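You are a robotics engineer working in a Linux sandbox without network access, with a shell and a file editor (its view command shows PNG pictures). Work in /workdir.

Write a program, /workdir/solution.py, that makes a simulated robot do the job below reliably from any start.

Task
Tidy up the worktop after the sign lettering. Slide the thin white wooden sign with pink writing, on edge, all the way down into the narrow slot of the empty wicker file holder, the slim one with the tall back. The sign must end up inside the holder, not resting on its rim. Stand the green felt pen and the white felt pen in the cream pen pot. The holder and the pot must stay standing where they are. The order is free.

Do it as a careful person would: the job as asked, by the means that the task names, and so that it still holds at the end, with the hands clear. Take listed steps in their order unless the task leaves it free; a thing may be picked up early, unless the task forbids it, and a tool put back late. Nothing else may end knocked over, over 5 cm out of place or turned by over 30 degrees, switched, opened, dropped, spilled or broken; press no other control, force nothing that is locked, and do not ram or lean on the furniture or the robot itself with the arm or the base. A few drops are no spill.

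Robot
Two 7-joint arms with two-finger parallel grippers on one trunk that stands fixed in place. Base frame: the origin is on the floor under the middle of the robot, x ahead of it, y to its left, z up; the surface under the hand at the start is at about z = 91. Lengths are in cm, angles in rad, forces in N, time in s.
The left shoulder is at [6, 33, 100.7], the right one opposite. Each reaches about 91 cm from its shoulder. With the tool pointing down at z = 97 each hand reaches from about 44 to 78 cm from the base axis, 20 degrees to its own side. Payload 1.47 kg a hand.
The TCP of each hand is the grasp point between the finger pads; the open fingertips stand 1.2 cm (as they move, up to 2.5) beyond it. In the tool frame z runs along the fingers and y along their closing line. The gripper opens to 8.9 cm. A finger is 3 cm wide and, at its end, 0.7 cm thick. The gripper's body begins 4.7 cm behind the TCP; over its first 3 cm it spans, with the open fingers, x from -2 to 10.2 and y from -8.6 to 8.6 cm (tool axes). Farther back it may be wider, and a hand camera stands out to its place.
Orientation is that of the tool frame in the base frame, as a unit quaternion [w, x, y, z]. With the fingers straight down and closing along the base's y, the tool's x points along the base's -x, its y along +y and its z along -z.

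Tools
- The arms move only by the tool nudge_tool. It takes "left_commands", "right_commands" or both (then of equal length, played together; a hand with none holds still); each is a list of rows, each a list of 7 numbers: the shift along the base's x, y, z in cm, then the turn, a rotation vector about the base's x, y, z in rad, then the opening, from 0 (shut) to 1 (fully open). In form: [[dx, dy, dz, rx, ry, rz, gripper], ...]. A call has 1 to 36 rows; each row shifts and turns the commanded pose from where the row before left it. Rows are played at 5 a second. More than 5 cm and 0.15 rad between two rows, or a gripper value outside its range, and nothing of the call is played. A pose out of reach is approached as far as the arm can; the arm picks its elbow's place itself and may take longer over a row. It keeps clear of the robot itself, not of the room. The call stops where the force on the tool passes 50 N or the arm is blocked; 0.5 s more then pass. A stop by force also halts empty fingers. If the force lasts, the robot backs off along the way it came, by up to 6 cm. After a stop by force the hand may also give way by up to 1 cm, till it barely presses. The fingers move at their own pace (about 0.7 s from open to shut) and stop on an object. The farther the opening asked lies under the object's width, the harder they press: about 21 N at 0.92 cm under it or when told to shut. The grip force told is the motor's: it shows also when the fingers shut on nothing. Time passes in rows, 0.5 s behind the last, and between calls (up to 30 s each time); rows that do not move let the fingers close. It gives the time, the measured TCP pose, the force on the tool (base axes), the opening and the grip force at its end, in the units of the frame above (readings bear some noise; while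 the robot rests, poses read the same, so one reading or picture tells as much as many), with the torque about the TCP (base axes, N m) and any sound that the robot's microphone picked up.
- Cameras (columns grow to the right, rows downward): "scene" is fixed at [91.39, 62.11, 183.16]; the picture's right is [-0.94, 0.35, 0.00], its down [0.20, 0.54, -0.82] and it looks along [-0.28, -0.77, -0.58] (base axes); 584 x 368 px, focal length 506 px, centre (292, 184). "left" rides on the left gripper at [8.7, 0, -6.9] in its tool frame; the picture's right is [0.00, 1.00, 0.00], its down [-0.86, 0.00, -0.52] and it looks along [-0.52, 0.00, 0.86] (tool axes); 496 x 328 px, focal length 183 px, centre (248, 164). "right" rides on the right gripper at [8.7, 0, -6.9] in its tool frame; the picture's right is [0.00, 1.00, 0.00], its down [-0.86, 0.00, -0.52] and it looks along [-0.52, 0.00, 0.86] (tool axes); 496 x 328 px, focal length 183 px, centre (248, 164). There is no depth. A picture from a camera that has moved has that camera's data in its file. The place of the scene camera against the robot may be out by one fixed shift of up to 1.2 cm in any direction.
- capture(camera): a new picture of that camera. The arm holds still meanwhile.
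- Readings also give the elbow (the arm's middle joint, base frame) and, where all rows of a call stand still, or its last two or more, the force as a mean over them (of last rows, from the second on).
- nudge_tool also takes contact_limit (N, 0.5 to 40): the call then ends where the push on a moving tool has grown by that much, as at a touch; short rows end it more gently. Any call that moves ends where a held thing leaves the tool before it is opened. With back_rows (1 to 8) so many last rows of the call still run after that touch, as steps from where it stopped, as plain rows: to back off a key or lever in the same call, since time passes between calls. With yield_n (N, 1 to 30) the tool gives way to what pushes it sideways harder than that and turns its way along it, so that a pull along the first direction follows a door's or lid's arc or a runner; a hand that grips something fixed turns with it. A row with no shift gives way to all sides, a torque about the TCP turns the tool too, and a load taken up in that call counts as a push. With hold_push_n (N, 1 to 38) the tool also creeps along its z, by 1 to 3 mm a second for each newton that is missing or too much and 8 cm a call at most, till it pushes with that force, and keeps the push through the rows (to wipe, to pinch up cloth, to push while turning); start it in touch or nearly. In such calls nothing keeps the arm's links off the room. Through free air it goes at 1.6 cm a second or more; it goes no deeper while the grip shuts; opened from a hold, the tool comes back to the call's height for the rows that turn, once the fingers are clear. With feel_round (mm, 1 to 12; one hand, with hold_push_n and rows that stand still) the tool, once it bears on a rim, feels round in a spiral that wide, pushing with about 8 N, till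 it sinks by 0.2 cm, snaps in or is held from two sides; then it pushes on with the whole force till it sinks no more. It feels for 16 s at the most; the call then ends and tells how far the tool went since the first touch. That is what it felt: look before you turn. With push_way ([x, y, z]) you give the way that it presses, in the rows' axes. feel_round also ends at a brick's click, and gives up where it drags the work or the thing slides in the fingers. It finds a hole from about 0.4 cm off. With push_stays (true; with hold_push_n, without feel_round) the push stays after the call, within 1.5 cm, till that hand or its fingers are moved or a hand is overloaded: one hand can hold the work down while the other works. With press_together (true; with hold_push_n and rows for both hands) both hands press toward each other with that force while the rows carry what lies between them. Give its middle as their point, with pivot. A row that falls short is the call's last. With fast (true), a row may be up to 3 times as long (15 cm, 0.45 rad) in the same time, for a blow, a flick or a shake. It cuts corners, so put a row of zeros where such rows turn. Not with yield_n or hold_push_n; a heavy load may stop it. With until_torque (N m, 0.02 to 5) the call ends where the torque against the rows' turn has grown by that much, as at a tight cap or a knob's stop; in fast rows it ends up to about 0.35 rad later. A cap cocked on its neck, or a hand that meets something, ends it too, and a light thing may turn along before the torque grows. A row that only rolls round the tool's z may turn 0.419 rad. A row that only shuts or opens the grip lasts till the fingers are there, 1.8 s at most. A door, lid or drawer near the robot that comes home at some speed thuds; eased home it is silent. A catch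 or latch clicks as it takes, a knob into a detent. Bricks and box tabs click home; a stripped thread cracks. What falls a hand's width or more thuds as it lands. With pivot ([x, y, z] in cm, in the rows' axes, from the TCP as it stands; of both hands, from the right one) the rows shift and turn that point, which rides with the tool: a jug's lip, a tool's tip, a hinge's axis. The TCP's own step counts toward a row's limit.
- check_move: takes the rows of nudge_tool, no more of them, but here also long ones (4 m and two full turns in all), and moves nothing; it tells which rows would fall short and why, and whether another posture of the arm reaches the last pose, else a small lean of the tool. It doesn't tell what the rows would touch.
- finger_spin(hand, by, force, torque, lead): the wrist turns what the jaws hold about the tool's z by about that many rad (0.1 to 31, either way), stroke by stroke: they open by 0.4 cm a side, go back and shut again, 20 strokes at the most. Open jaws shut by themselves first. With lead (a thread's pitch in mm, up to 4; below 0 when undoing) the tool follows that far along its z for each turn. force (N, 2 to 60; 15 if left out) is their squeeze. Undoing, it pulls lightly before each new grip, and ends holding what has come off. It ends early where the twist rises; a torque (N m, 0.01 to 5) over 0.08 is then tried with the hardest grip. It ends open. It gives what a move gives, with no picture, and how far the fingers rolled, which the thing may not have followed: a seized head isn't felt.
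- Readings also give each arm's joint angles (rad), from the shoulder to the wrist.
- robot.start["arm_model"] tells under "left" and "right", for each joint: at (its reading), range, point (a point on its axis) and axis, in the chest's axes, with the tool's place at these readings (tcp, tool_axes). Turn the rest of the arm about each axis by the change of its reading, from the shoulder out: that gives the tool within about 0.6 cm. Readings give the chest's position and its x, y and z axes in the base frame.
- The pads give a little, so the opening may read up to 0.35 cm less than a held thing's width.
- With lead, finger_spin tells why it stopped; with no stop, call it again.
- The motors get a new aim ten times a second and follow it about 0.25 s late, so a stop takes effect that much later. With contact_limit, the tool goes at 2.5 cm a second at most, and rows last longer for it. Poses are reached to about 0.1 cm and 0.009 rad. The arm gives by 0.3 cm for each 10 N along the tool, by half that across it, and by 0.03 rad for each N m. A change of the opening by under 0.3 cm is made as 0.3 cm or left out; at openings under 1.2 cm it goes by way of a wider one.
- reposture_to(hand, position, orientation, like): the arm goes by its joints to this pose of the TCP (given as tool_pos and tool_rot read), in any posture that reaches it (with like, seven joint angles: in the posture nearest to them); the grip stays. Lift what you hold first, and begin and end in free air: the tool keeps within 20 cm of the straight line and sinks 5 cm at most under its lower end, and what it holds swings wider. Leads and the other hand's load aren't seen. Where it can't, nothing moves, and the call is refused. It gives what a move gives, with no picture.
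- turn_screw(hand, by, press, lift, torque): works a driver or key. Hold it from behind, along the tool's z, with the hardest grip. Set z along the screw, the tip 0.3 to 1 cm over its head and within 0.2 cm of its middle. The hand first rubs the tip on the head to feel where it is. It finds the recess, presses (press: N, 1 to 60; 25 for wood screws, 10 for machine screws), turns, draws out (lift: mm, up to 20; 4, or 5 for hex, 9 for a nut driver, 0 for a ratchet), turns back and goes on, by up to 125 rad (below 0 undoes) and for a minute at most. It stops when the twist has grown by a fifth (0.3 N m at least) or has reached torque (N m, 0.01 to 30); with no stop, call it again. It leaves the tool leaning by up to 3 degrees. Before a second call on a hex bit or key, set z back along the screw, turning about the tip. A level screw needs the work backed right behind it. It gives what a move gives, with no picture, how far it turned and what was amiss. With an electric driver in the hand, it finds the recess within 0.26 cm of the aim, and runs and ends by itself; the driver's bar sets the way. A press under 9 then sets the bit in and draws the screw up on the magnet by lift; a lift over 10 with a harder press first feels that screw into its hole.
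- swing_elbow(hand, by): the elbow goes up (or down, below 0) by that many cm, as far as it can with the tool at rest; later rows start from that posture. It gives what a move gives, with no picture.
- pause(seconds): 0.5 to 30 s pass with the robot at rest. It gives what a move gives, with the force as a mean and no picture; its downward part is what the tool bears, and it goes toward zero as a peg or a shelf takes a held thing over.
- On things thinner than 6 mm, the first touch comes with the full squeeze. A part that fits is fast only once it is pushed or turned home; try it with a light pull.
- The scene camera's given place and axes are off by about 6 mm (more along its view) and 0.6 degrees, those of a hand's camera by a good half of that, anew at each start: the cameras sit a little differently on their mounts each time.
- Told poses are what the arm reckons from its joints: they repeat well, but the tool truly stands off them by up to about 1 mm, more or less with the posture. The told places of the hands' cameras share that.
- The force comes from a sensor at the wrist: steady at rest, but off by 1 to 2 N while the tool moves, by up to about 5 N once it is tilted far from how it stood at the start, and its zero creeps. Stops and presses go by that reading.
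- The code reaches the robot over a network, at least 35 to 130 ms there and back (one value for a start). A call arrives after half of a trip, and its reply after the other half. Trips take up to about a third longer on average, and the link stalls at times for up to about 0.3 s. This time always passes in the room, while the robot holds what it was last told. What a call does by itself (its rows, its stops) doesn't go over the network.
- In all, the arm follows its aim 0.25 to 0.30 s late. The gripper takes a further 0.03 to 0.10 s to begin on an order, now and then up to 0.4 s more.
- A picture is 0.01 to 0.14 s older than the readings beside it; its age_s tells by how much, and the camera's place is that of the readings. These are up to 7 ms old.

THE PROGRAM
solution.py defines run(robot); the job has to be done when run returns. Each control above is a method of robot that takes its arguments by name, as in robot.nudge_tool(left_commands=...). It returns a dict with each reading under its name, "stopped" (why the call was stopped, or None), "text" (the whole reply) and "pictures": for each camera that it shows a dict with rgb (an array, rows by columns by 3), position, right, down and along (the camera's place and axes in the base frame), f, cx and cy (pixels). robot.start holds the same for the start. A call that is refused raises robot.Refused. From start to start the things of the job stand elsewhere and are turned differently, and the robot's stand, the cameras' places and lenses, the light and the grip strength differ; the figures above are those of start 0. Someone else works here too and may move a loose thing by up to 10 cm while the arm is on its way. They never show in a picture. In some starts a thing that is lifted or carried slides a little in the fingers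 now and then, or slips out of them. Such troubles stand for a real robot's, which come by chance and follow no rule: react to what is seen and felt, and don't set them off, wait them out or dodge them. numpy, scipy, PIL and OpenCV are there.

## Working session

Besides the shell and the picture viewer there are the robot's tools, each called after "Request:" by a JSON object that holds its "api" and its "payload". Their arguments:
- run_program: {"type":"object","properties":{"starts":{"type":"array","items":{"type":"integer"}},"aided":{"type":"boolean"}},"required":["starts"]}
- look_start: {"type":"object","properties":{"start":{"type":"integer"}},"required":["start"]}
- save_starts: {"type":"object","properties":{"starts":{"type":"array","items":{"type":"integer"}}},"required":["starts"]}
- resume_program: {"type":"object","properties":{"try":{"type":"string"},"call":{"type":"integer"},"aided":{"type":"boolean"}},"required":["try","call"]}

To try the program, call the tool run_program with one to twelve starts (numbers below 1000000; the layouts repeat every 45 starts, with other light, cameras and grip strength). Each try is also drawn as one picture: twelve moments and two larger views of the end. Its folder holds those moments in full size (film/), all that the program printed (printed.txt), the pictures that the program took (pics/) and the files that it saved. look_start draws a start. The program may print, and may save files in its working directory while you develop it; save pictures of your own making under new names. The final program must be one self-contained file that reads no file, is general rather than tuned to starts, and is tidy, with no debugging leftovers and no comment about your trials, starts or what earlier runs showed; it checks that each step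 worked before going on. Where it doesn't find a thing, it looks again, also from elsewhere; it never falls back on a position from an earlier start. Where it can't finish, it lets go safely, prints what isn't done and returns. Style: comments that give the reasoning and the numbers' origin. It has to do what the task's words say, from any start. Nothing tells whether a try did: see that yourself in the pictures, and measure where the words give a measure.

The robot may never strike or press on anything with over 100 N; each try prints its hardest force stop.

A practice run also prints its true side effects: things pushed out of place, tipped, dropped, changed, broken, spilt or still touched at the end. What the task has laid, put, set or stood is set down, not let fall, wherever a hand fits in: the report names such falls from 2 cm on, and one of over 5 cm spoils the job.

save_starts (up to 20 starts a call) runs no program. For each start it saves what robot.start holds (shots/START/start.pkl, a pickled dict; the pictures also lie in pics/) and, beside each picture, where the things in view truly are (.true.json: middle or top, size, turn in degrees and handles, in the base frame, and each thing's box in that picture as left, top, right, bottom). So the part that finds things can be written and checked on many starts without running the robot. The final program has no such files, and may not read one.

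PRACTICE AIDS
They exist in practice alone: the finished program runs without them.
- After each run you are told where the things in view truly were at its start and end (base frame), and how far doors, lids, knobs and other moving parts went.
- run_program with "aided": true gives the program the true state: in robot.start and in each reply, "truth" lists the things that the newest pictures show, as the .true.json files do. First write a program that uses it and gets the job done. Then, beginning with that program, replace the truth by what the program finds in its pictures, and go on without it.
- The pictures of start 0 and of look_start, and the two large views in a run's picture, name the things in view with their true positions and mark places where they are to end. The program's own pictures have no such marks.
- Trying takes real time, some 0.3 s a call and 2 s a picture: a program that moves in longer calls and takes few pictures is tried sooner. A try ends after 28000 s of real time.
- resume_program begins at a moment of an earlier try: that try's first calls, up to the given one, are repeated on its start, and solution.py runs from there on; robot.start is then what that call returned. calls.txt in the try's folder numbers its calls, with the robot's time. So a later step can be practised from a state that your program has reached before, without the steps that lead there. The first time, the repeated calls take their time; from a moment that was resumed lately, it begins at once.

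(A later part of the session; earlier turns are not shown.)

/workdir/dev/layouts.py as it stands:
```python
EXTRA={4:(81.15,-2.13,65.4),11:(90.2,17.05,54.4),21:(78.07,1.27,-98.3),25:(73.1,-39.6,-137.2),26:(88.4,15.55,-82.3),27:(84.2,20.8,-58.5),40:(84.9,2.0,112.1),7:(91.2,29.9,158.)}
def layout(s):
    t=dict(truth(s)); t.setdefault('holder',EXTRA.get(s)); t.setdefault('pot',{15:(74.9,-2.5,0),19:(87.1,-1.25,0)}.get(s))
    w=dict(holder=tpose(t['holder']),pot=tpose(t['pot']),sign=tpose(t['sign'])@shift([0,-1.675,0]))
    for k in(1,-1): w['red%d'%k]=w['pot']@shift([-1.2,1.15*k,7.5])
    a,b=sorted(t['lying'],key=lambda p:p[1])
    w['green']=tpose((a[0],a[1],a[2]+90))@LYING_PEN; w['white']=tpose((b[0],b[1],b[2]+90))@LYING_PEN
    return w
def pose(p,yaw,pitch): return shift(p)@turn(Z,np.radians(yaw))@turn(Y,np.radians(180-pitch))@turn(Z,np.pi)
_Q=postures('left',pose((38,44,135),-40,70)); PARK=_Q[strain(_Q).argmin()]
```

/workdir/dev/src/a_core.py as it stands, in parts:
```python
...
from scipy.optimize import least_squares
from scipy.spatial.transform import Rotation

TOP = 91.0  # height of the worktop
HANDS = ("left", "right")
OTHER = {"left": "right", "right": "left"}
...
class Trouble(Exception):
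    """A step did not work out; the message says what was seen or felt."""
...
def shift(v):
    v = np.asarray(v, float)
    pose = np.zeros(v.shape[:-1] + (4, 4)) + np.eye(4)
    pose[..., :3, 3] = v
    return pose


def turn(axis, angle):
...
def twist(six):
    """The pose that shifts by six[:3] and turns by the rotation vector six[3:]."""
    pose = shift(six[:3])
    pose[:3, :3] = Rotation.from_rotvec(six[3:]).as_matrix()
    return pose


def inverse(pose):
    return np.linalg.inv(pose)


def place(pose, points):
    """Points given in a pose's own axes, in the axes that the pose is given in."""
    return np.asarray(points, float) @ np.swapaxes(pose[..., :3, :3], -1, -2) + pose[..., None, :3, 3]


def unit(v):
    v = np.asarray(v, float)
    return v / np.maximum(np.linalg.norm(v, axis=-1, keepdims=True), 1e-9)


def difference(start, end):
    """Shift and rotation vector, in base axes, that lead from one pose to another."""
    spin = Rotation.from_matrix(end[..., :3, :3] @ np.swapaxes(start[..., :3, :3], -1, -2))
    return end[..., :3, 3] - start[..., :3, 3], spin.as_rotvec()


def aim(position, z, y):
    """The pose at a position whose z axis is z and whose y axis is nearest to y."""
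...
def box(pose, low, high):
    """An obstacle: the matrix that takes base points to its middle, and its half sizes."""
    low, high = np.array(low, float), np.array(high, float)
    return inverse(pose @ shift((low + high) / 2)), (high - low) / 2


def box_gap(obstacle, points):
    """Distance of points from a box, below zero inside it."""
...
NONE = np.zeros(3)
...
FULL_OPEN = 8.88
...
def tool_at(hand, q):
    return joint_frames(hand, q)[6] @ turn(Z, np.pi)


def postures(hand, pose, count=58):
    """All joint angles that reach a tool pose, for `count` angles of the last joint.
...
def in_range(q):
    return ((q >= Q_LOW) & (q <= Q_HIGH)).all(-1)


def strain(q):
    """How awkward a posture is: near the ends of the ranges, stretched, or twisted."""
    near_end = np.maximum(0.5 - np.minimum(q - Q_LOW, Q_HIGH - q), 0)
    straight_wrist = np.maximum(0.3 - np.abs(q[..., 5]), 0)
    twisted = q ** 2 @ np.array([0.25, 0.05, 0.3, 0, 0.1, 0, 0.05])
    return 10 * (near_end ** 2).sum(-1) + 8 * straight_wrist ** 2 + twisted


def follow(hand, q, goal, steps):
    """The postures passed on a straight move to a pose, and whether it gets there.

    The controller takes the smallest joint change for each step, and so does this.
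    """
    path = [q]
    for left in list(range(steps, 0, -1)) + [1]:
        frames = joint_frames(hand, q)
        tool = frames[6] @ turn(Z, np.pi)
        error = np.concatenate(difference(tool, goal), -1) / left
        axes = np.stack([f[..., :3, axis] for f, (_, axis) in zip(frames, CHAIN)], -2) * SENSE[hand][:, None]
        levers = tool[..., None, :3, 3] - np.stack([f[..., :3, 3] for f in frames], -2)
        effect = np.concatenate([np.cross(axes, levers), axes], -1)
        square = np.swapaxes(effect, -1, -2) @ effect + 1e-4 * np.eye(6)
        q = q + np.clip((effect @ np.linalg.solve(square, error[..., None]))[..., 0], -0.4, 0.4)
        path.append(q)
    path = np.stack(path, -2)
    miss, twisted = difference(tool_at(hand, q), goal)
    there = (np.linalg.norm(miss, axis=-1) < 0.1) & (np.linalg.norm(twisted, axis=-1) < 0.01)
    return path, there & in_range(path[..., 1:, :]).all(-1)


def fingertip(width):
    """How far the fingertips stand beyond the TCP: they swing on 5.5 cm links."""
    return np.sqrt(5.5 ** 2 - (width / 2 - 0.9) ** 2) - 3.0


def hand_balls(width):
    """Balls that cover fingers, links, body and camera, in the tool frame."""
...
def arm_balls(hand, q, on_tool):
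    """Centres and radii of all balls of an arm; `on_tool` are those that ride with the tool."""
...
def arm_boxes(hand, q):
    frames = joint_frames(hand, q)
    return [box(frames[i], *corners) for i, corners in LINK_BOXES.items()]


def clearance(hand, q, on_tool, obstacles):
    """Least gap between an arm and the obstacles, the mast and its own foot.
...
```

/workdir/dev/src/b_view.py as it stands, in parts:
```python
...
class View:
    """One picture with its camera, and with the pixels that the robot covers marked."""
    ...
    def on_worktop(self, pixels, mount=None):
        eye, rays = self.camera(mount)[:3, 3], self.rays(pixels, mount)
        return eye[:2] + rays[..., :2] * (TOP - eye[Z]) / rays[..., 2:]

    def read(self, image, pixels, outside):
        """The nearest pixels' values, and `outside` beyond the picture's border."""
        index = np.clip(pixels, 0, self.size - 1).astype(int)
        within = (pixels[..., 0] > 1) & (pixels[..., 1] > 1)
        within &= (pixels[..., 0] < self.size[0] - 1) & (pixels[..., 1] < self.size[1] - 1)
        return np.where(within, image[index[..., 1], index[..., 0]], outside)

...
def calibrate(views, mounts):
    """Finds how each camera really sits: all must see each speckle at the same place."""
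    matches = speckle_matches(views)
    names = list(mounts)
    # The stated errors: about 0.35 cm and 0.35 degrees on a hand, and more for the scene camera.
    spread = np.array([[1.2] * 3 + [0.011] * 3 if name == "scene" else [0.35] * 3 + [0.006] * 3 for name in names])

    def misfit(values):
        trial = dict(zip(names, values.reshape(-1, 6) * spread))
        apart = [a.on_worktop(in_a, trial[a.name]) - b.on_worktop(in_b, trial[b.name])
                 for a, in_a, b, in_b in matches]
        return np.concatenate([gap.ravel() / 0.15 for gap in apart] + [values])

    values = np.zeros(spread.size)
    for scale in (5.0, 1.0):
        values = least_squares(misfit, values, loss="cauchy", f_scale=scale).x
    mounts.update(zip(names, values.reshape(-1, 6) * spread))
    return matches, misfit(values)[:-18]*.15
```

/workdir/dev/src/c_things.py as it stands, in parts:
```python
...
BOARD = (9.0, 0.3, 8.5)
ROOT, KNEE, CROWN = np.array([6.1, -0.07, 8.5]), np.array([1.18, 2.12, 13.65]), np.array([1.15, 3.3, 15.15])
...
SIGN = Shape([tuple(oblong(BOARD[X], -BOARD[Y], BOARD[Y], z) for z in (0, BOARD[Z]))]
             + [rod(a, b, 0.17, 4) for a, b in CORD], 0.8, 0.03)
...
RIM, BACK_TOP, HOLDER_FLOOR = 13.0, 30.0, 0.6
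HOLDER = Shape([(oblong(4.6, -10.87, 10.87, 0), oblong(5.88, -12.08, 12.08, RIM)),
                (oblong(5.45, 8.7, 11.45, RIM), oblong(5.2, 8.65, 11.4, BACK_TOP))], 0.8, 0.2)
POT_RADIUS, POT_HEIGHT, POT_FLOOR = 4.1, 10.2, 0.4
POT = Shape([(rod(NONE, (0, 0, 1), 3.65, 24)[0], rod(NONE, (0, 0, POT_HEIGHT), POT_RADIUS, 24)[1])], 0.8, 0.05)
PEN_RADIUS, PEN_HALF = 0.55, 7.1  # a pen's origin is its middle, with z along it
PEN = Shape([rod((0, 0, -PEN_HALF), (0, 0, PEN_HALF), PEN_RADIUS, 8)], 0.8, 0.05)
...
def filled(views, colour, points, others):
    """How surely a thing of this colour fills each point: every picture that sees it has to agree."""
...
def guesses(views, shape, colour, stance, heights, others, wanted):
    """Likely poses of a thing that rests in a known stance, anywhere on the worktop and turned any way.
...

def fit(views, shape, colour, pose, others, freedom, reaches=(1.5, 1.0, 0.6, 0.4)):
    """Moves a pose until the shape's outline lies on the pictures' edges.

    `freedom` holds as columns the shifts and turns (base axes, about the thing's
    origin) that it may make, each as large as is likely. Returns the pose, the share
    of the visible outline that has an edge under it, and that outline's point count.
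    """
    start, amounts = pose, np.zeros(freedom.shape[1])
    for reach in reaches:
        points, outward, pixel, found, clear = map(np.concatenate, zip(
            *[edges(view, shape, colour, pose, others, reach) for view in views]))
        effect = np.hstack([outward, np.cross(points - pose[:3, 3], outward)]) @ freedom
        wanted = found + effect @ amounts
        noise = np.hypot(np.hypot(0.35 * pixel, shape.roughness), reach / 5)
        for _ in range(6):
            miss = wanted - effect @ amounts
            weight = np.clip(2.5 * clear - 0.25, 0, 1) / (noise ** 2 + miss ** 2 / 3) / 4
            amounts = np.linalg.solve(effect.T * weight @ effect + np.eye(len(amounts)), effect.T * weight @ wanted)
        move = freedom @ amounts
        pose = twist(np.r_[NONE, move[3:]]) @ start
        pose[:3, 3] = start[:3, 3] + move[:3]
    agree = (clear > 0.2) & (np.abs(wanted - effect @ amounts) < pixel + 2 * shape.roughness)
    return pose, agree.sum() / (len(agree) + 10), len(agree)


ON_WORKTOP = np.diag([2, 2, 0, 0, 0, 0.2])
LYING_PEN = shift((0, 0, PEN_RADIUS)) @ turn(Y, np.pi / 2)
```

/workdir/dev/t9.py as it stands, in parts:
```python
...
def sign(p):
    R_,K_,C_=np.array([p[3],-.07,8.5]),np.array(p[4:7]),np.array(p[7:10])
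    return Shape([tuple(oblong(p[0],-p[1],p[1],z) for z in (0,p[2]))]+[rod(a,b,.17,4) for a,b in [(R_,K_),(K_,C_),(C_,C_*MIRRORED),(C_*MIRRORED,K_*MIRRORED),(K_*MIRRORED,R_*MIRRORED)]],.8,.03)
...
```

```bash
cd /workdir; cat > dev/src/d_plan.py <<'E'


# ---------------------------------------------------------------- grips, places and ways

class Grip:
    """A way to hold a thing: the tool's pose in the thing's frame, and the widths held and opened to."""

    def __init__(self, tips, z, y, held, gaping, cost):
        self.pose = aim(tips, z, y) @ shift((0, 0, -fingertip(held)))
        self.held, self.gaping, self.cost = held, gaping, cost


def sign_grips():
    """Grips on the hanger's neck, which stays above the holder's rim, and on the board's corners.

    On the neck the pads must keep off the sloping cord below, which would squeeze the sign out.
    """
    up, across = unit((CROWN - KNEE) * (0, 1, 1)), np.array([1.0, 0, 0])
    knee, grips = KNEE * (0, 1, 1), []
    for flip in (1, -1):
        for lean in np.radians(np.arange(-100, 101, 12.5)):
            # Shut across the neck's width; an edge of the 3 cm pads crosses it 0.3 cm above the knee.
            z = np.array([0, np.sin(lean), -np.cos(lean)])
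            side = np.cross(across, z)
            slant = up @ side
            offset = 1.06 * slant * side if -up @ z > abs(slant) else 1.5 * np.sign(slant) * side + 0.75 * z
            grips.append(Grip(knee + 0.3 * up + offset, z, flip * across, 2.7, 4.2, 0.15 * lean ** 2))
        for lean in np.radians(np.arange(-60, 61, 15)):
            # Shut flat on the neck, which lets the hand come from along the board.
            z = np.sin(lean) * across - np.cos(lean) * up
            grips.append(Grip(knee + 1.15 * up + 1.1 * z, z, flip * np.cross(up, across), 0.4, 2.0, 1.5))
        for lean, end in itertools.product(np.radians([0, 30, 55, 80]), (1, -1)):
            z = np.array([-end * np.sin(lean), 0, -np.cos(lean)])
            grips.append(Grip((end * 7.9, 0, 7.2) + z, z, (0, flip, 0), 0.6, 2.6, 1.0))
    return grips


def pen_grips():
    """Grips at the +z end of a pen that lies with its x axis down, the fingertips just off the worktop.

    Held so, the fingers stay above the pot's rim when the pen stands on the pot's floor.
    """
    grips = []
    for lean, inset in ((0, 0.2), (0.25, 0.5), (0.5, 0.7)):
        z, x = np.array([np.cos(lean), 0, -np.sin(lean)]), np.array([np.sin(lean), 0, np.cos(lean)])
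        lowest_corner = np.array([PEN_RADIUS - 0.12, 0, PEN_HALF - inset])
        grips.append(Grip(lowest_corner - 1.5 * x, z, (0, -1, 0), 1.1, 2.3, 6 * lean ** 2))
    return grips


def slot_places(holder):
    """Where the sign may stand in the holder, each with its cost.

    The slot's floor is 19.7 by 7.2 cm and the tall back overhangs it by 1.3 cm, which
    leaves the 18 cm board little play. Standing a little askew it has more.
    """
    places = []
    for flip, way, (skew, cost) in itertools.product((1, -1), (1, -1), ((14, 0), (19, 0.8), (7, 1))):
        pose = holder @ shift((0, -0.75, HOLDER_FLOOR)) @ turn(Z, np.radians(90 * flip + way * skew))
        places.append((pose, cost))
    return places


def pot_places(pot, standing):
    """Where a pen may stand in the pot, leaning outward to the rim and clear of the pens in it."""
    places = []
    for bearing, foot in itertools.product(np.radians(np.arange(0, 360, 20)), (1.2, 1.9, 2.5)):
        # At the rim, the pen's axis is a pen's radius and 0.3 cm of play inside the 3.8 cm opening.
        lean = np.arctan2(2.95 - foot, POT_HEIGHT - POT_FLOOR)
        pose = shift(pot[:3, 3]) @ turn(Z, bearing) @ shift((foot, 0, POT_FLOOR)) @ turn(Y, lean)
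        swept = place(pose, [(0, 0, z) for z in range(0, 15, 2)])[:, None] + [(0, 0, z) for z in range(0, 15, 2)]
        gap = min([PEN.gap(place(inverse(pen), swept)).min() - PEN_RADIUS for pen in standing], default=2)
        if gap > 0.5:
            cost = 3 * max(1.5 - gap, 0) ** 2 + (0.8 if foot > 2 else 0)
            places += [(pose @ turn(Z, roll) @ shift((0, 0, PEN_HALF)), cost)
                       for roll in np.radians(np.arange(0, 360, 20))]
    return places


def thing_boxes(shape, pose):
    if shape is HOLDER:
        return [box(pose, (-5.9, -12.1, 0), (-4.7, 12.1, RIM)), box(pose, (4.7, -12.1, 0), (5.9, 12.1, RIM)),
                box(pose, (-5.9, -12.1, 0), (5.9, -10.9, RIM)), box(pose, (-5.7, 8.4, 0), (5.7, 11.8, BACK_TOP))]
    if shape is POT:  # four bars that make an octagon
        return [box(pose @ turn(Z, k * np.pi / 4), (-POT_RADIUS, -1.7, 0), (POT_RADIUS, 1.7, POT_HEIGHT))
                for k in range(4)]
    if shape is SIGN:
        return [box(pose, (-BOARD[X], -BOARD[Y], 0), BOARD), box(pose, (-5, 0, BOARD[Z]), (5, 3.4, 15.3))]
    return [box(pose, (-PEN_RADIUS, -PEN_RADIUS, -PEN_HALF), (PEN_RADIUS, PEN_RADIUS, PEN_HALF))]


def thing_balls(shape, pose):
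    """A carried thing as balls."""
    if shape is SIGN:
        points = [(x, 0, z) for x in np.linspace(-8.3, 8.3, 7) for z in (0.7, 4.2, 7.8)] + [(-4, 1, 11), (4, 1, 11)]
    else:
        points = [(0, 0, z) for z in np.linspace(-6.5, 6.5, 7)]
    return np.c_[place(pose, points), np.ones(len(points))]


def drawn_back(tool):
    """The pose from which the fingers go straight to a grip, and to which they leave it."""
    return shift((0, 0, 1.5)) @ tool @ shift((0, 0, -5))


def visits(hand, tools, rise, balls, obstacles):
    """Ways for an arm to be at tool poses such that it can go straight up by `rise`, and straight back.

    Returns, for each good posture: the pose's index, the cost, the risen and the drawn back posture.
    """
    index, chosen = [], []
    for i, tool in enumerate(tools):
        # The hand alone rules out many poses, and is quick to test.
        centres = place(tool, balls[:, :3])
        if any((box_gap(obstacle, centres) - balls[:, 3]).min() < 0.2 for obstacle in obstacles):
            continue
        q = postures(hand, tool)
        if len(q):
            q = q[np.argsort(strain(q))]
            q = q[clearance(hand, q, balls, obstacles) > 0.2]
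        for _ in range(5):
            if len(q):
                index.append(i)
                chosen.append(q[0])
                q = q[np.abs(q - q[0]).max(1) > 0.45]
    if not index:
        return []
    index, q = np.array(index), np.array(chosen)
    up, can_rise = follow(hand, q, shift((0, 0, rise)) @ tools[index], 4)
    out, can_leave = follow(hand, q, drawn_back(tools[index]), 2)
    paths = np.concatenate([up, out], 1)
    gap = clearance(hand, paths, balls, obstacles).min(1)
    cost = strain(paths).max(1) + 0.7 * np.maximum(2 - gap, 0) ** 2
    good = can_rise & can_leave & (gap > 0.2)
    return list(zip(index[good], cost[good], up[good, -1], out[good, -1]))


def route(hand, start, goal, balls, obstacles, carrying):
    """Postures that lead from start to goal with 3 cm of room, or as much as the two ends have.

    The shortest way through a net of postures is taken, testing its stretches only as
    they come up. A carried thing should also keep near the straight line, and so over
    the worktop, in case it slips.
    """
    ends = np.array([start, goal])
    end_gaps = clearance(hand, ends, balls, obstacles)
    end_tools = tool_at(hand, ends)
    line = np.linspace(*end_tools[:, :3, 3], 12)
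    chance = np.random.default_rng(0)
    share = chance.choice(np.linspace(0, 1, 7), (160, 1))
    nodes = start + share * (goal - start)
    wanted = tool_at(hand, nodes)
    wanted[:, :3, 3] = line[0] + share * (line[-1] - line[0]) + chance.normal(0, 5, (160, 3))
    wanted[:, Z, 3] += chance.uniform(0, 25, 160)
    nodes = np.vstack([follow(hand, nodes, wanted, 4)[0][:, -1], nodes + chance.normal(0, 0.45, nodes.shape)])
    nodes = nodes[in_range(nodes)]
    nodes = np.vstack([ends, nodes[clearance(hand, nodes, balls, obstacles) > 1.5]])
    lengths = np.linalg.norm(nodes[:, None] - nodes, axis=-1) + 0.2
    tested = np.eye(len(nodes), dtype=bool)
    for _ in range(1500):
        total, before = dijkstra(lengths, indices=0, return_predecessors=True)
        if total[1] > 1e5:
            break
        way = [1]
        while way[0]:
            way.insert(0, before[way[0]])
        untested = [(a, b) for a, b in zip(way, way[1:]) if not tested[a, b]]
        if not untested:
            return nodes[way]
        for a, b in untested:
            stretch = np.linspace(nodes[a], nodes[b], int(lengths[a, b] / 0.03))
            from_ends = np.linalg.norm(stretch[:, None] - ends, axis=-1)
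            needed = np.minimum((end_gaps - 0.3 + 3 * from_ends).min(1), 3)
            extra = 0 if (clearance(hand, stretch, balls, obstacles) > needed).all() else 1e6
            if carrying:
                astray = np.linalg.norm(tool_at(hand, stretch)[:, None, :2, 3] - line[:, :2], axis=-1).min(1)
                extra += 0.15 * max(astray.max() - 6, 0)
            lengths[a, b] = lengths[b, a] = lengths[a, b] + extra
            tested[a, b] = tested[b, a] = True
    raise Trouble(f"there is no clear way for the {hand} arm")
E
sed -i 's/^from scipy.spatial.transform import Rotation/from scipy.sparse.csgraph import dijkstra\nfrom scipy.spatial.transform import Rotation/' dev/src/a_core.py
python - <<'E'
s=open('/workdir/dev/src/b_view.py').read()
s=s.replace('''    return matches, misfit(values)[:-18]*.15
''','''    return np.concatenate([a.on_worktop(in_a) for a, in_a, _, _ in matches] + [np.zeros((0, 2))])
''')
s=s.replace('''    """Finds how each camera really sits: all must see each speckle at the same place."""''','''    """Finds how each camera really sits, since all must see each speckle at the same place.

    Returns the places of the matched speckles, which are surely bare worktop.
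    """''')
open('/workdir/dev/src/b_view.py','w').write(s)
s=open('/workdir/dev/src/c_things.py').read()
s=s.replace('''def fit(views, shape, colour, pose, others, freedom, reaches=(1.5, 1.0, 0.6, 0.4)):''','''def fit(views, shape, colour, pose, others, freedom, pivot=None):''')
s=s.replace('''    `freedom` holds as columns the shifts and turns (base axes, about the thing's
    origin) that it may make, each as large as is likely. Returns the pose, the share
    of the visible outline that has an edge under it, and that outline's point count.
    """
    start, amounts = pose, np.zeros(freedom.shape[1])
    for reach in reaches:''','''    `freedom` gives the likely size of its shifts along and turns about the axes of
    `pivot`, by default the base axes at the thing's origin. Returns the pose, the share
    of the visible outline that has an edge under it, and that outline's point count.
    """
    pivot = shift(pose[:3, 3]) if pivot is None else pivot
    start, amounts = inverse(pivot) @ pose, np.zeros(6)
    for reach in (1.5, 1.0, 0.6, 0.4):''')
s=s.replace('''        effect = np.hstack([outward, np.cross(points - pose[:3, 3], outward)]) @ freedom
''','''        outward = outward @ pivot[:3, :3]
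        levers = place(inverse(pivot), points) - (amounts * freedom)[:3]
        effect = np.hstack([outward, np.cross(levers, outward)]) * freedom
''')
s=s.replace('''np.eye(len(amounts))''','np.eye(6)')
s=s.replace('''        move = freedom @ amounts
        pose = twist(np.r_[NONE, move[3:]]) @ start
        pose[:3, 3] = start[:3, 3] + move[:3]
''','''        pose = pivot @ twist(amounts * freedom) @ start
''')
s=s.replace("ON_WORKTOP = np.diag([2, 2, 0, 0, 0, 0.2])","ON_WORKTOP = np.array([2, 2, 0, 0, 0, 0.2])")
open('/workdir/dev/src/c_things.py','w').write(s)
E
cat > dev/src/e_robot.py <<'E'


# ---------------------------------------------------------------- driving the robot

class Lost(Trouble):
    """The thing in the hand has left it."""


class Arms:
    """The robot's controls, with the latest readings and what each hand is told to do."""

    def __init__(self, robot):
        self.robot, self.readings = robot, robot.start
        self.asked = dict.fromkeys(HANDS, FULL_OPEN)
        self.holding = None  # the hand that holds something
        self.mounts = {name: np.zeros(6) for name in ("scene",) + HANDS}

    def joints(self, hand):
        return np.array(self.readings[hand + "_joint angles"], float)

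    def width(self, hand):
        return float(self.readings[hand + "_opening"])

    def tool(self, hand):
        w, x, y, z = self.readings[hand + "_tool_rot"]
        pose = shift(self.readings[hand + "_tool_pos"])
        pose[:3, :3] = Rotation.from_quat([x, y, z, w]).as_matrix()
        return pose

    def view(self, name, picture=None):
        if picture is None:
            picture = self.robot.capture(camera=name)["pictures"][name]
        balls = [arm_balls(hand, self.joints(hand), hand_balls(self.width(hand))) for hand in HANDS]
        return View(name, picture, self.mounts, [np.concatenate(part) for part in zip(*balls)])

    def _call(self, control, **arguments):
        try:
            self.readings = getattr(self.robot, control)(**arguments)
        except self.robot.Refused as refusal:
            raise Trouble(f"{control} was refused: {refusal}") from None
        if self.holding and self.width(self.holding) < 0.15:
            self.holding = None
            raise Lost("it slipped out of the fingers")
        return self.readings["stopped"]

    def wait(self, seconds):
        self._call("pause", seconds=seconds)

    def set_fingers(self, hand, width):
        self.asked[hand] = width
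        self._call("nudge_tool", **{hand + "_commands": [[0.0] * 6 + [width / FULL_OPEN]] * 3})

    def straight(self, hand, goal, step=1.5, touch=None):
        """A straight move in rows of `step` cm. With `touch` (N) it ends at a touch; tells if it was stopped."""
        way, spin = difference(self.tool(hand), goal)
        count = int(max(np.linalg.norm(way) / step, np.linalg.norm(spin) / (0.05 * step))) + 1
        row = (np.r_[way, spin] / count).tolist() + [self.asked[hand] / FULL_OPEN]
        options = {"contact_limit": touch} if touch else {}
        for done in range(0, count, 36):
            if self._call("nudge_tool", **{hand + "_commands": [row] * min(count - done, 36)}, **options):
                return True
        return False

    def along(self, hand, way):
        """Goes through postures in steps so short that the arm keeps to the line between them."""
        for start, end in zip(way, way[1:]):
            count = int(np.abs(end - start).max() / (0.35 if self.holding == hand else 0.6)) + 1
            for q in np.linspace(start, end, count + 1)[1:]:
                pose = tool_at(hand, q)
                x, y, z, w = Rotation.from_matrix(pose[:3, :3]).as_quat().tolist()
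                stopped = self._call("reposture_to", hand=hand, position=pose[:3, 3].tolist(),
                                     orientation=[w, x, y, z], like=q.tolist())
                if stopped:
                    raise Trouble(f"the {hand} arm was stopped: {stopped}")
E
cat > dev/src/f_job.py <<'E'


# ---------------------------------------------------------------- the job

SHAPES = {"holder": HOLDER, "pot": POT, "sign": SIGN, "green pen": PEN, "white pen": PEN}
UPRIGHT = np.eye(4)
# Fallen, the sign lies flat on its writing, or on its back, propped up 12 degrees by the hanger.
FACE_DOWN = shift((0, 4.25, BOARD[Y])) @ turn(X, np.pi / 2)
FACE_UP = shift((0, -4.25, BOARD[Y])) @ turn(X, np.radians(-78))
# For each thing, the ways it can rest and the heights at which to cut through it then.
STANCES = {"holder": [(UPRIGHT, (2, 10, 18, 27))], "pot": [(UPRIGHT, (2, 8))],
           "sign": [(UPRIGHT, (1.5, 4, 7)), (FACE_DOWN, (0.5,)), (FACE_UP, (0.7, 1.3, 1.9))],
           "green pen": [(LYING_PEN, (PEN_RADIUS,))], "white pen": [(LYING_PEN, (PEN_RADIUS,))]}
# Likely slides and turns of a held thing between the pads, in the tool's axes.
IN_HAND = np.array([0.5, 0.1, 0.5, 0.03, 0.2, 0.05])
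WORKTOP = box(np.eye(4), (20, -200, 0), (200, 200, TOP))
UNSEEN = box(np.eye(4), (20, -200, 0), (200, 200, TOP + BACK_TOP))  # where anything might stand


def colour_of(name):
    return name.split()[0] if name.startswith(("green", "red")) else "pale"


def lookout(hand, x, y, z, yaw, pitch):
    """A tool pose `pitch` degrees up from straight down, camera on top; given for the left arm."""
    side = 1 if hand == "left" else -1
    return shift((x, side * y, z)) @ turn(Z, np.radians(side * yaw)) @ turn(Y, np.radians(180 - pitch)) @ turn(Z, np.pi)


# Lookouts high over the things: from the side, from the front, and from where an idle arm waits.
# Their turns differ widely, which the calibration needs.
SIDE, FRONT, PARK = (44, 24, 127, 90, 10), (48, 16, 132, 0, 55), (38, 44, 135, -40, 70)


class Job:
    def __init__(self, robot):
        self.arms = Arms(robot)
        self.poses = {}  # where each thing was last seen
        self.standing = {}  # the pens in the pot
        self.carried = None  # name of the held thing and its pose in the tool's frame
        self.bare = None  # places that are surely bare worktop

    # -------- what is where

    def things(self, without=()):
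        known = [(SHAPES[name], pose) for name, pose in self.poses.items() if name not in without]
        return known + [(PEN, pose) for name, pose in self.standing.items() if name not in without]

    def obstacles(self, hand, without=(), parked=False):
        other = OTHER[hand]
        boxes = arm_boxes(other, self.easiest(other, lookout(other, *PARK))[0] if parked else self.arms.joints(other))
        for shape, pose in self.things(without):
            boxes += thing_boxes(shape, pose)
        return boxes

    def find(self, name, views):
        """Searches the whole worktop for a thing; tells whether it is there."""
        shape, colour, others = SHAPES[name], colour_of(name), self.things([name])
        best, best_share = None, 0.62
        for stance, heights in STANCES[name]:
            for guess in guesses(views, shape, colour, stance, heights, others, 4):
                pose, share, _ = fit(views, shape, colour, guess, others, ON_WORKTOP)
                if share > best_share:
                    best, best_share = pose, share
        note('find', name, best_share, best)
        if best is not None:
            self.poses[name] = best
        return best is not None

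    def find_standing(self, colour, count, views):
        """The pens of one colour that stand in the pot, from their ends above the rim."""
        lattice = np.stack(np.meshgrid(*[np.arange(-5, 5, 0.2)] * 2, [0], indexing="ij"), -1).reshape(-1, 3)
        spots = self.poses["pot"][:3, 3] + lattice
        score = sum(filled(views, colour, spots + (0, 0, z), []) for z in (10.5, 12, 13.5)) / 3
        pens = []
        while len(pens) < count and score.max() > 0.2:
            spot = spots[score.argmax()]
            near = np.linalg.norm(spots - spot, axis=1) < 0.8
            spot = np.average(spots[near], 0, score[near] ** 2)
            pens.append(shift(spot + (0, 0, POT_FLOOR + PEN_HALF)))
            score[np.linalg.norm(spots - spot, axis=1) < 1.3] = 0
        return pens

    def tour(self, lookouts):
        """Pictures from the scene camera and from each hand at the lookouts; the arms end parked."""
        views = []
        for hand in sorted(HANDS, key=lambda h: abs(self.arms.tool(h)[Y, 3])):
            for spot in lookouts:
                try:
                    self.go_to(hand, lookout(hand, *spot))
                    views.append(self.arms.view(hand))
                except Trouble as trouble:
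                    print("A lookout is left out:", trouble)
        return views + [self.arms.view("scene")]

    def begin(self):
        """Lifts both hands over the things, calibrates the cameras and finds everything."""
        arms = self.arms
        views = [arms.view(name, picture) for name, picture in arms.robot.start["pictures"].items()]
        for hand in HANDS:
            arms.straight(hand, shift((0, 0, max(TOP + BACK_TOP + 5 - arms.tool(hand)[Z, 3], 0))) @ arms.tool(hand), 3)
            arms.set_fingers(hand, 0)
        views += self.tour((SIDE, FRONT, PARK))
        self.bare = calibrate(views, arms.mounts)
        self.survey(SHAPES, views)

    def survey(self, names, views=None):
        """Finds things anew."""
        views = views or self.tour((SIDE, FRONT, PARK))
        for name in names:
            self.poses.pop(name, None)
        for name in names:
            self.find(name, views)
        if "pot" in names and "pot" in self.poses:
            for i, pen in enumerate(self.find_standing("red", 2, views)):
                self.standing[f"red pen {i}"] = pen
                note('red', pen)

    def check(self, name, views):
        """Measures a thing again where it stood; if it is not there any more, looks for it and says so."""
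        old = self.poses[name]
        pose, share, count = fit(views, SHAPES[name], colour_of(name), old, self.things([name]), ON_WORKTOP / 4)
        note('check', name, share, count, pose)
        if share < 0.5:
            raise Trouble(f"the {name} is not where it was")
        self.poses[name] = pose

    def check_hold(self, hand, views):
        """Measures how the carried thing sits in the hand."""
        name, in_hand = self.carried
        tool = self.arms.tool(hand)
        pivot = tool @ shift((0, 0, fingertip(self.arms.width(hand)) - 1))
        pose, share, count = fit(views, SHAPES[name], colour_of(name), tool @ in_hand, self.things(), IN_HAND, pivot)
        note('hold', name, share, count, pose, inverse(in_hand) @ inverse(tool) @ pose)
        self.carried = name, inverse(tool) @ pose

    # -------- moving

    def easiest(self, hand, pose):
        q = postures(hand, pose)
        return q[np.argsort(strain(q))]

    def travel(self, hand, goal):
        balls = hand_balls(self.arms.width(hand))
        carrying = self.arms.holding == hand
        if carrying:
            balls = np.vstack([balls, thing_balls(SHAPES[self.carried[0]], self.carried[1])])
        obstacles = self.obstacles(hand) + [WORKTOP if "holder" in self.poses else UNSEEN]
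        self.arms.along(hand, route(hand, self.arms.joints(hand), goal, balls, obstacles, carrying))

    def go_to(self, hand, pose):
        if np.abs(self.arms.tool(hand) - pose).max() > 0.3:
            self.travel(hand, self.easiest(hand, pose)[0])

    def ways(self, poses, grips, rise, without):
        """For each hand and grip, how the arm can hold a thing at the poses, as `visits` tells."""
        found = {}
        for hand in HANDS:
            obstacles = self.obstacles(hand, without, parked=True)
            for grip in grips:
                if ways := visits(hand, np.array(poses) @ grip.pose, rise, hand_balls(grip.gaping), obstacles):
                    found[hand, grip] = ways
        return found

    def choose(self, name, grips, places, rise):
        """The easiest hand, grip, and postures that serve both to take a thing and to put it in a place."""
        pose = self.poses[name]
        alike = [pose] if name == "sign" else [pose, pose @ turn(X, np.pi)]  # a pen is taken at either end
        takes = self.ways(alike, grips, LIFT, [name])
        puts = self.ways([pose for pose, _ in places], {grip for _, grip in takes}, rise, [name])
        options = []
        for hand, grip in takes.keys() & puts.keys():
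            for (i, take, risen, back), (j, put, above, _) in itertools.product(takes[hand, grip], puts[hand, grip]):
                cost = take + put + grip.cost + places[j][1] + 0.15 * np.abs(risen - above).sum()
                options.append((cost, hand, grip, alike[i], back, places[j][0], above))
        if not options:
            raise Trouble(f"no grip serves for the {name}")
        return min(options, key=lambda option: option[0])

    def take(self, name, hand, grip, back):
        arms = self.arms
        self.go_to(OTHER[hand], lookout(OTHER[hand], *PARK))
        arms.set_fingers(hand, grip.gaping)
        self.travel(hand, back)
        self.check(name, [arms.view(camera) for camera in arms.mounts])
        goal = self.poses[name] @ grip.pose
        arms.straight(hand, goal @ shift((0, 0, -3)))
        arms.straight(hand, goal, 0.6)
        arms.set_fingers(hand, 0)
        note('shut', name, arms.width(hand), arms.readings[hand + '_contact_force'])
        if abs(arms.width(hand) - grip.held) > 0.3:
            arms.set_fingers(hand, grip.gaping)
            arms.straight(hand, drawn_back(goal))
            raise Trouble(f"the fingers did not shut on the {name} as they should")
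        arms.holding = hand
        self.carried = name, inverse(arms.tool(hand)) @ self.poses.pop(name)
        arms.straight(hand, shift((0, 0, LIFT)) @ goal, 0.8)

    def put(self, hand, grip, target, above, rise, vessel):
        arms = self.arms
        name = self.carried[0]
        self.travel(hand, above)
        views = [arms.view(camera) for camera in arms.mounts]
        self.check_hold(hand, views)
        old = self.poses[vessel]
        self.poses[name] = arms.tool(hand) @ self.carried[1]
        self.check(vessel, views)
        del self.poses[name]
        target = self.poses[vessel] @ inverse(old) @ target if vessel == 'holder' else target
        goal = target @ inverse(self.carried[1])
        arms.straight(hand, shift((0, 0, rise)) @ goal, 0.8)
        early = arms.straight(hand, shift((0, 0, 0.7)) @ goal, 0.5, 2.0)
        touched = early or arms.straight(hand, shift((0, 0, -0.6)) @ goal, 0.12, 1.5)
        note('down', name, early, touched, arms.tool(hand)[:3, 3] - goal[:3, 3], arms.readings[hand + '_contact_force'], arms.tool(hand) @ self.carried[1])
        (self.standing if vessel == 'pot' else self.poses)[name] = arms.tool(hand) @ self.carried[1]
        arms.holding = self.carried = None
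        arms.set_fingers(hand, grip.gaping)
        arms.straight(hand, drawn_back(arms.tool(hand)), 0.8)
        arms.view(hand); arms.view('scene')
        note('left', name)

    def stow_sign(self):
        rise = RIM - HOLDER_FLOOR + 1.2
        cost, hand, grip, _, back, target, above = self.choose("sign", sign_grips(), slot_places(self.poses["holder"]), rise)
        note('plan', cost, hand, grip.held, grip.pose[:3, 2], back, above)
        self.take("sign", hand, grip, back)
        self.put(hand, grip, target, above, rise, 'holder')

    def stow_pen(self, name):
        rise = 2 * PEN_HALF + 1.2
        cost, hand, grip, self.poses[name], back, target, above = self.choose(name, pen_grips(), pot_places(self.poses["pot"], self.standing.values()), rise)
        note('plan', cost, hand, grip.held, grip.pose[:3, 2], back, above)
        self.take(name, hand, grip, back)
        self.put(hand, grip, target, above, rise, 'pot')

LIFT = 5.0

def run(robot):
    job = Job(robot)
    job.begin()
    job.stow_pen('green pen')
    job.stow_pen('white pen')
    job.stow_sign()
    job.tour((FRONT, PARK))
E
cat > dev/src/z_dev.py <<'E'


# ---- development harness (not part of the final program)
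import pickle, time, traceback
np.set_printoptions(precision=2, suppress=True, linewidth=220)
_S = {'truth': [], 't': 0, 'log': [], 'calls': 0, 'st': None}
def _fmt(a):
    if isinstance(a, np.ndarray) and a.shape == (4, 4):
        return f"<{a[:3,3]} x{a[:3,0]} z{a[:3,2]}>"
    return f"{a:.2f}" if isinstance(a, float) else str(a)
def _tr(kind):
    return [f"{t['centre']} y{t['yaw']} t{t['tilt']}" for t in _S['truth'] if t['name'] == kind and 'centre' in t]
def note(*a):
    line = f"[{_S['calls']}|{_S['t']:.0f}] " + ' '.join(_fmt(x) for x in a)
    if len(a) > 1 and isinstance(a[1], str) and _S['truth']:
        kind = {'sign': 'wooden plaque', 'holder': 'leaflet basket', 'pot': 'pen pot'}.get(a[1], 'felt pen')
        P = [x for x in a if isinstance(x, np.ndarray) and x.shape == (4, 4)]
        T = [t for t in _S['truth'] if t['name'] == kind and 'centre' in t]
        if P and T:
            c = place(P[0], [{'sign': (0, 1.675, 7.66), 'holder': (0, 0, 14.8), 'pot': (0, 0, 5)}.get(a[1], (0, 0, 0))])[0]
            t = min(T, key=lambda t: np.linalg.norm(c - t['centre']))
            line += f"  ERR {c - t['centre']} true yaw {t['yaw']} tilt {t['tilt']}"
        elif T: line += f"  TRUE {_tr(kind)}"
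    print(line, flush=True)
class _Proxy:
    def __init__(s, r): s._r = r; s.start = r.start; s.Refused = r.Refused; _S['st'] = r.start; _S['truth'] = r.start.get('truth', [])
    def __getattr__(s, n):
        def f(**k):
            _S['calls'] += 1
            out = getattr(s._r, n)(**k)
            _S['truth'] = out.get('truth', _S['truth']); _S['t'] = out.get('t', _S['t'])
            if n == 'capture': _keep(k['camera'], out['pictures'][k['camera']])
            elif 't' in out:
                _S['st'] = out
                if out.get('stopped'): print('   stopped:', out['stopped'][:110])
            return out
        return f
def _keep(name, pic):
    _S['log'].append(dict(name=name, pic=pic, truth=_S['truth'], call=_S['calls'], st={k: v for k, v in _S['st'].items() if k not in ('pictures', 'arm_model', 'truth', 'text')}))
_run = run
def run(robot):
    p = _Proxy(robot); t = time.process_time()
    for c, pic in robot.start['pictures'].items(): _keep(c, pic)
    try: _run(p)
    except Exception: print(traceback.format_exc()[-900:])
    finally: pickle.dump(_S['log'], open('log.pkl', 'wb'))
    print('cpu', round(time.process_time() - t), 'pics', len(_S['log']), ' ' * 1500, '.')
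E
cat > dev/mk.sh <<'E'
#!/bin/sh
cd /workdir; cat dev/src/[a-w]_*.py dev/src/z_dev.py $1 > solution.py; python -c "import ast;ast.parse(open('solution.py').read())" && (python -m pyflakes solution.py 2>/dev/null | head)
E
chmod +x dev/mk.sh; dev/mk.sh; echo "def note(*a): pass" >> dev/lib.py
cat > dev/t13.py <<'E'
exec(open('/workdir/dev/lib.py').read()); exec(open('/workdir/dev/layouts.py').read())
class FR:
    start={'left_joint angles':PARK,'right_joint angles':PARK}
exec(open('/workdir/dev/src/f_job.py').read())
for s in map(int,sys.argv[1:]):
    w=layout(s); j=Job(FR()); j.poses={'holder':w['holder'],'pot':w['pot'],'sign':w['sign'],'green pen':w['green'],'white pen':w['white']}; j.standing={'r1':w['red1'],'r2':w['red-1']}
    out=[]
    for n in('green pen','white pen','sign'):
        t=time.time()
        try:
            if n=='sign': o=j.choose(n,sign_grips(),slot_places(j.poses['holder']),13.6)
            else: o=j.choose(n,pen_grips(),pot_places(j.poses['pot'],j.standing.values()),15.4); j.standing[n]=o[5]; del j.poses[n]
            out.append(f"{n[:5]} {o[0]:.1f} {o[1][0]} w{o[2].held} z{o[2].pose[:3,2]} {time.time()-t:.0f}s")
        except Trouble as e: out.append(f'{n[:5]} NONE')
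    print(s,' | '.join(out),flush=True)
E
export OMP_NUM_THREADS=1; (python dev/t13.py $(seq 0 22) > /tmp/a.txt 2>&1 &  python dev/t13.py $(seq 23 44) > /tmp/b.txt 2>&1; wait); sleep 20; cat /tmp/a.txt /tmp/b.txt
```

```text
0 green 3.6 r w1.1 z[1. 0. 0.] 2s | white 2.6 r w1.1 z[1. 0. 0.] 1s | sign 4.3 r w2.7 z[ 0.   -0.89 -0.46] 1s
1 green 2.3 r w1.1 z[ 0.97  0.   -0.25] 3s | white 2.1 r w1.1 z[ 0.97  0.   -0.25] 1s | sign 2.6 l w2.7 z[ 0.   -0.89 -0.46] 1s
2 green 2.4 r w1.1 z[ 0.97  0.   -0.25] 4s | white 3.6 r w1.1 z[ 0.97  0.   -0.25] 1s | sign NONE
3 green 3.1 r w1.1 z[1. 0. 0.] 1s | white 3.8 r w1.1 z[1. 0. 0.] 0s | sign 2.0 r w2.7 z[ 0.   -0.61 -0.79] 1s
4 green 4.0 r w1.1 z[ 0.97  0.   -0.25] 1s | white 6.5 r w1.1 z[1. 0. 0.] 0s | sign 3.6 r w2.7 z[ 0.   -0.97 -0.26] 1s
5 green 3.3 r w1.1 z[ 0.97  0.   -0.25] 1s | white 3.4 r w1.1 z[1. 0. 0.] 0s | sign 2.1 l w2.7 z[ 0.    0.61 -0.79] 1s
6 green 3.3 r w1.1 z[ 0.97  0.   -0.25] 2s | white 5.4 r w1.1 z[ 0.97  0.   -0.25] 1s | sign 7.2 l w0.4 z[-0.71 -0.44 -0.56] 0s
7 green 3.3 r w1.1 z[ 0.97  0.   -0.25] 2s | white 4.1 r w1.1 z[ 0.97  0.   -0.25] 1s | sign 4.8 l w2.7 z[ 0.   -0.89 -0.46] 1s
8 green 2.6 r w1.1 z[ 0.97  0.   -0.25] 2s | white 3.6 r w1.1 z[ 0.97  0.   -0.25] 0s | sign 2.4 l w2.7 z[ 0.   -0.42 -0.91] 2s
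9 green 4.8 r w1.1 z[ 0.97  0.   -0.25] 1s | white 7.2 r w1.1 z[1. 0. 0.] 0s | sign 0.8 l w2.7 z[ 0.   -0.22 -0.98] 1s
10 green 7.3 r w1.1 z[ 0.97  0.   -0.25] 1s | white NONE | sign 0.7 l w2.7 z[ 0.   -0.22 -0.98] 1s
11 green 2.6 r w1.1 z[ 0.97  0.   -0.25] 5s | white 3.6 r w1.1 z[ 0.97  0.   -0.25] 1s | sign NONE
12 green 2.9 r w1.1 z[ 0.97  0.   -0.25] 1s | white NONE | sign 1.7 l w2.7 z[ 0.    0.42 -0.91] 2s
13 green 2.3 r w1.1 z[ 0.97  0.   -0.25] 3s | white 3.4 r w1.1 z[1. 0. 0.] 1s | sign 2.5 l w2.7 z[ 0.    0.89 -0.46] 1s
14 green 2.6 r w1.1 z[ 0.97  0.   -0.25] 2s | white 3.6 r w1.1 z[ 0.97  0.   -0.25] 1s | sign 5.2 l w2.7 z[ 0.    0.97 -0.26] 1s
15 green 4.1 r w1.1 z[1. 0. 0.] 1s | white 4.6 r w1.1 z[ 0.97  0.   -0.25] 0s | sign 0.9 l w2.7 z[ 0.    0.42 -0.91] 1s
16 green 2.7 r w1.1 z[ 0.97  0.   -0.25] 3s | white 2.4 r w1.1 z[1. 0. 0.] 1s | sign 0.8 l w2.7 z[ 0.  0. -1.] 2s
17 green NONE | white NONE | sign 1.5 l w2.7 z[ 0.   -0.22 -0.98] 1s
18 green 2.6 r w1.1 z[ 0.97  0.   -0.25] 3s | white 2.7 r w1.1 z[1. 0. 0.] 2s | sign 1.1 l w2.7 z[ 0.    0.42 -0.91] 1s
19 green 6.3 r w1.1 z[ 0.97  0.   -0.25] 1s | white NONE | sign 0.6 l w2.7 z[ 0.  0. -1.] 2s
20 green 3.8 r w1.1 z[1. 0. 0.] 2s | white 8.0 r w1.1 z[ 0.97  0.   -0.25] 0s | sign 1.4 l w2.7 z[ 0.   -0.89 -0.46] 1s
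21 green 3.2 r w1.1 z[1. 0. 0.] 3s | white 2.9 r w1.1 z[1. 0. 0.] 2s | sign 4.4 r w2.7 z[ 0.    0.97 -0.26] 1s
22 green 2.3 r w1.1 z[ 0.97  0.   -0.25] 2s | white 5.5 r w1.1 z[ 0.97  0.   -0.25] 0s | sign 3.1 l w2.7 z[ 0.    0.61 -0.79] 1s
23 green 3.0 r w1.1 z[ 0.97  0.   -0.25] 1s | white 3.7 l w1.1 z[ 0.97  0.   -0.25] 0s | sign 3.1 l w2.7 z[ 0.   -1.   -0.04] 1s
24 green 3.0 r w1.1 z[ 0.97  0.   -0.25] 1s | white 6.0 r w1.1 z[ 0.97  0.   -0.25] 0s | sign 2.5 l w2.7 z[ 0.    0.89 -0.46] 1s
25 green 4.1 r w1.1 z[ 0.97  0.   -0.25] 2s | white 3.1 r w1.1 z[ 0.97  0.   -0.25] 1s | sign 1.1 r w2.7 z[ 0.    0.61 -0.79] 1s
26 green 2.5 r w1.1 z[ 0.97  0.   -0.25] 3s | white 3.9 r w1.1 z[ 0.97  0.   -0.25] 0s | sign 4.9 l w0.4 z[ 0.71 -0.44 -0.56] 1s
27 green 2.2 r w1.1 z[ 0.97  0.   -0.25] 3s | white 3.4 r w1.1 z[ 0.97  0.   -0.25] 1s | sign 2.6 l w2.7 z[ 0.   -0.89 -0.46] 1s
28 green 2.9 r w1.1 z[ 0.97  0.   -0.25] 1s | white 5.7 r w1.1 z[ 0.88  0.   -0.48] 0s | sign 1.8 l w2.7 z[ 0.    0.42 -0.91] 2s
29 green 2.6 r w1.1 z[ 0.97  0.   -0.25] 4s | white 3.7 r w1.1 z[ 0.97  0.   -0.25] 1s | sign 1.4 l w2.7 z[ 0.    0.61 -0.79] 1s
30 green 3.2 r w1.1 z[ 0.97  0.   -0.25] 1s | white 3.8 r w1.1 z[1. 0. 0.] 1s | sign 3.5 r w2.7 z[ 0.    0.89 -0.46] 1s
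31 green 2.3 r w1.1 z[ 0.97  0.   -0.25] 3s | white 2.1 r w1.1 z[ 0.97  0.   -0.25] 1s | sign 3.2 l w2.7 z[ 0.    0.42 -0.91] 1s
32 green 3.2 r w1.1 z[ 0.97  0.   -0.25] 1s | white 2.7 r w1.1 z[1. 0. 0.] 1s | sign 0.9 l w2.7 z[ 0.    0.42 -0.91] 2s
33 green 2.5 r w1.1 z[ 0.97  0.   -0.25] 3s | white 3.7 r w1.1 z[1. 0. 0.] 1s | sign 0.7 l w2.7 z[ 0.  0. -1.] 2s
34 green 3.8 r w1.1 z[1. 0. 0.] 2s | white 2.4 r w1.1 z[1. 0. 0.] 1s | sign NONE
35 green 4.5 r w1.1 z[ 0.97  0.   -0.25] 1s | white NONE | sign 1.0 l w2.7 z[ 0.    0.42 -0.91] 1s
36 green 3.0 r w1.1 z[ 0.97  0.   -0.25] 1s | white 3.1 r w1.1 z[1. 0. 0.] 1s | sign 1.9 l w2.7 z[ 0.   -0.77 -0.64] 1s
37 green NONE | white NONE | sign 1.7 l w2.7 z[ 0.   -0.42 -0.91] 1s
38 green 2.3 r w1.1 z[ 0.97  0.   -0.25] 2s | white 2.3 r w1.1 z[ 0.97  0.   -0.25] 1s | sign 0.9 l w2.7 z[ 0.    0.42 -0.91] 2s
39 green 2.3 r w1.1 z[ 0.97  0.   -0.25] 2s | white 4.0 r w1.1 z[1. 0. 0.] 0s | sign 1.5 l w2.7 z[ 0.    0.42 -0.91] 2s
40 green NONE | white NONE | sign NONE
41 green 2.8 r w1.1 z[ 0.97  0.   -0.25] 3s | white 3.0 r w1.1 z[1. 0. 0.] 1s | sign 2.0 l w2.7 z[ 0.    0.89 -0.46] 1s
42 green 2.3 r w1.1 z[ 0.97  0.   -0.25] 2s | white NONE | sign 1.5 l w2.7 z[ 0.   -0.61 -0.79] 1s
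43 green 3.6 r w1.1 z[ 0.97  0.   -0.25] 2s | white 3.7 r w1.1 z[ 0.97  0.   -0.25] 1s | sign 1.3 r w2.7 z[ 0.    0.61 -0.79] 1s
44 green 2.3 r w1.1 z[ 0.97  0.   -0.25] 3s | white 2.2 r w1.1 z[ 0.97  0.   -0.25] 2s | sign 1.9 l w2.7 z[ 0.    0.89 -0.46] 1s
```

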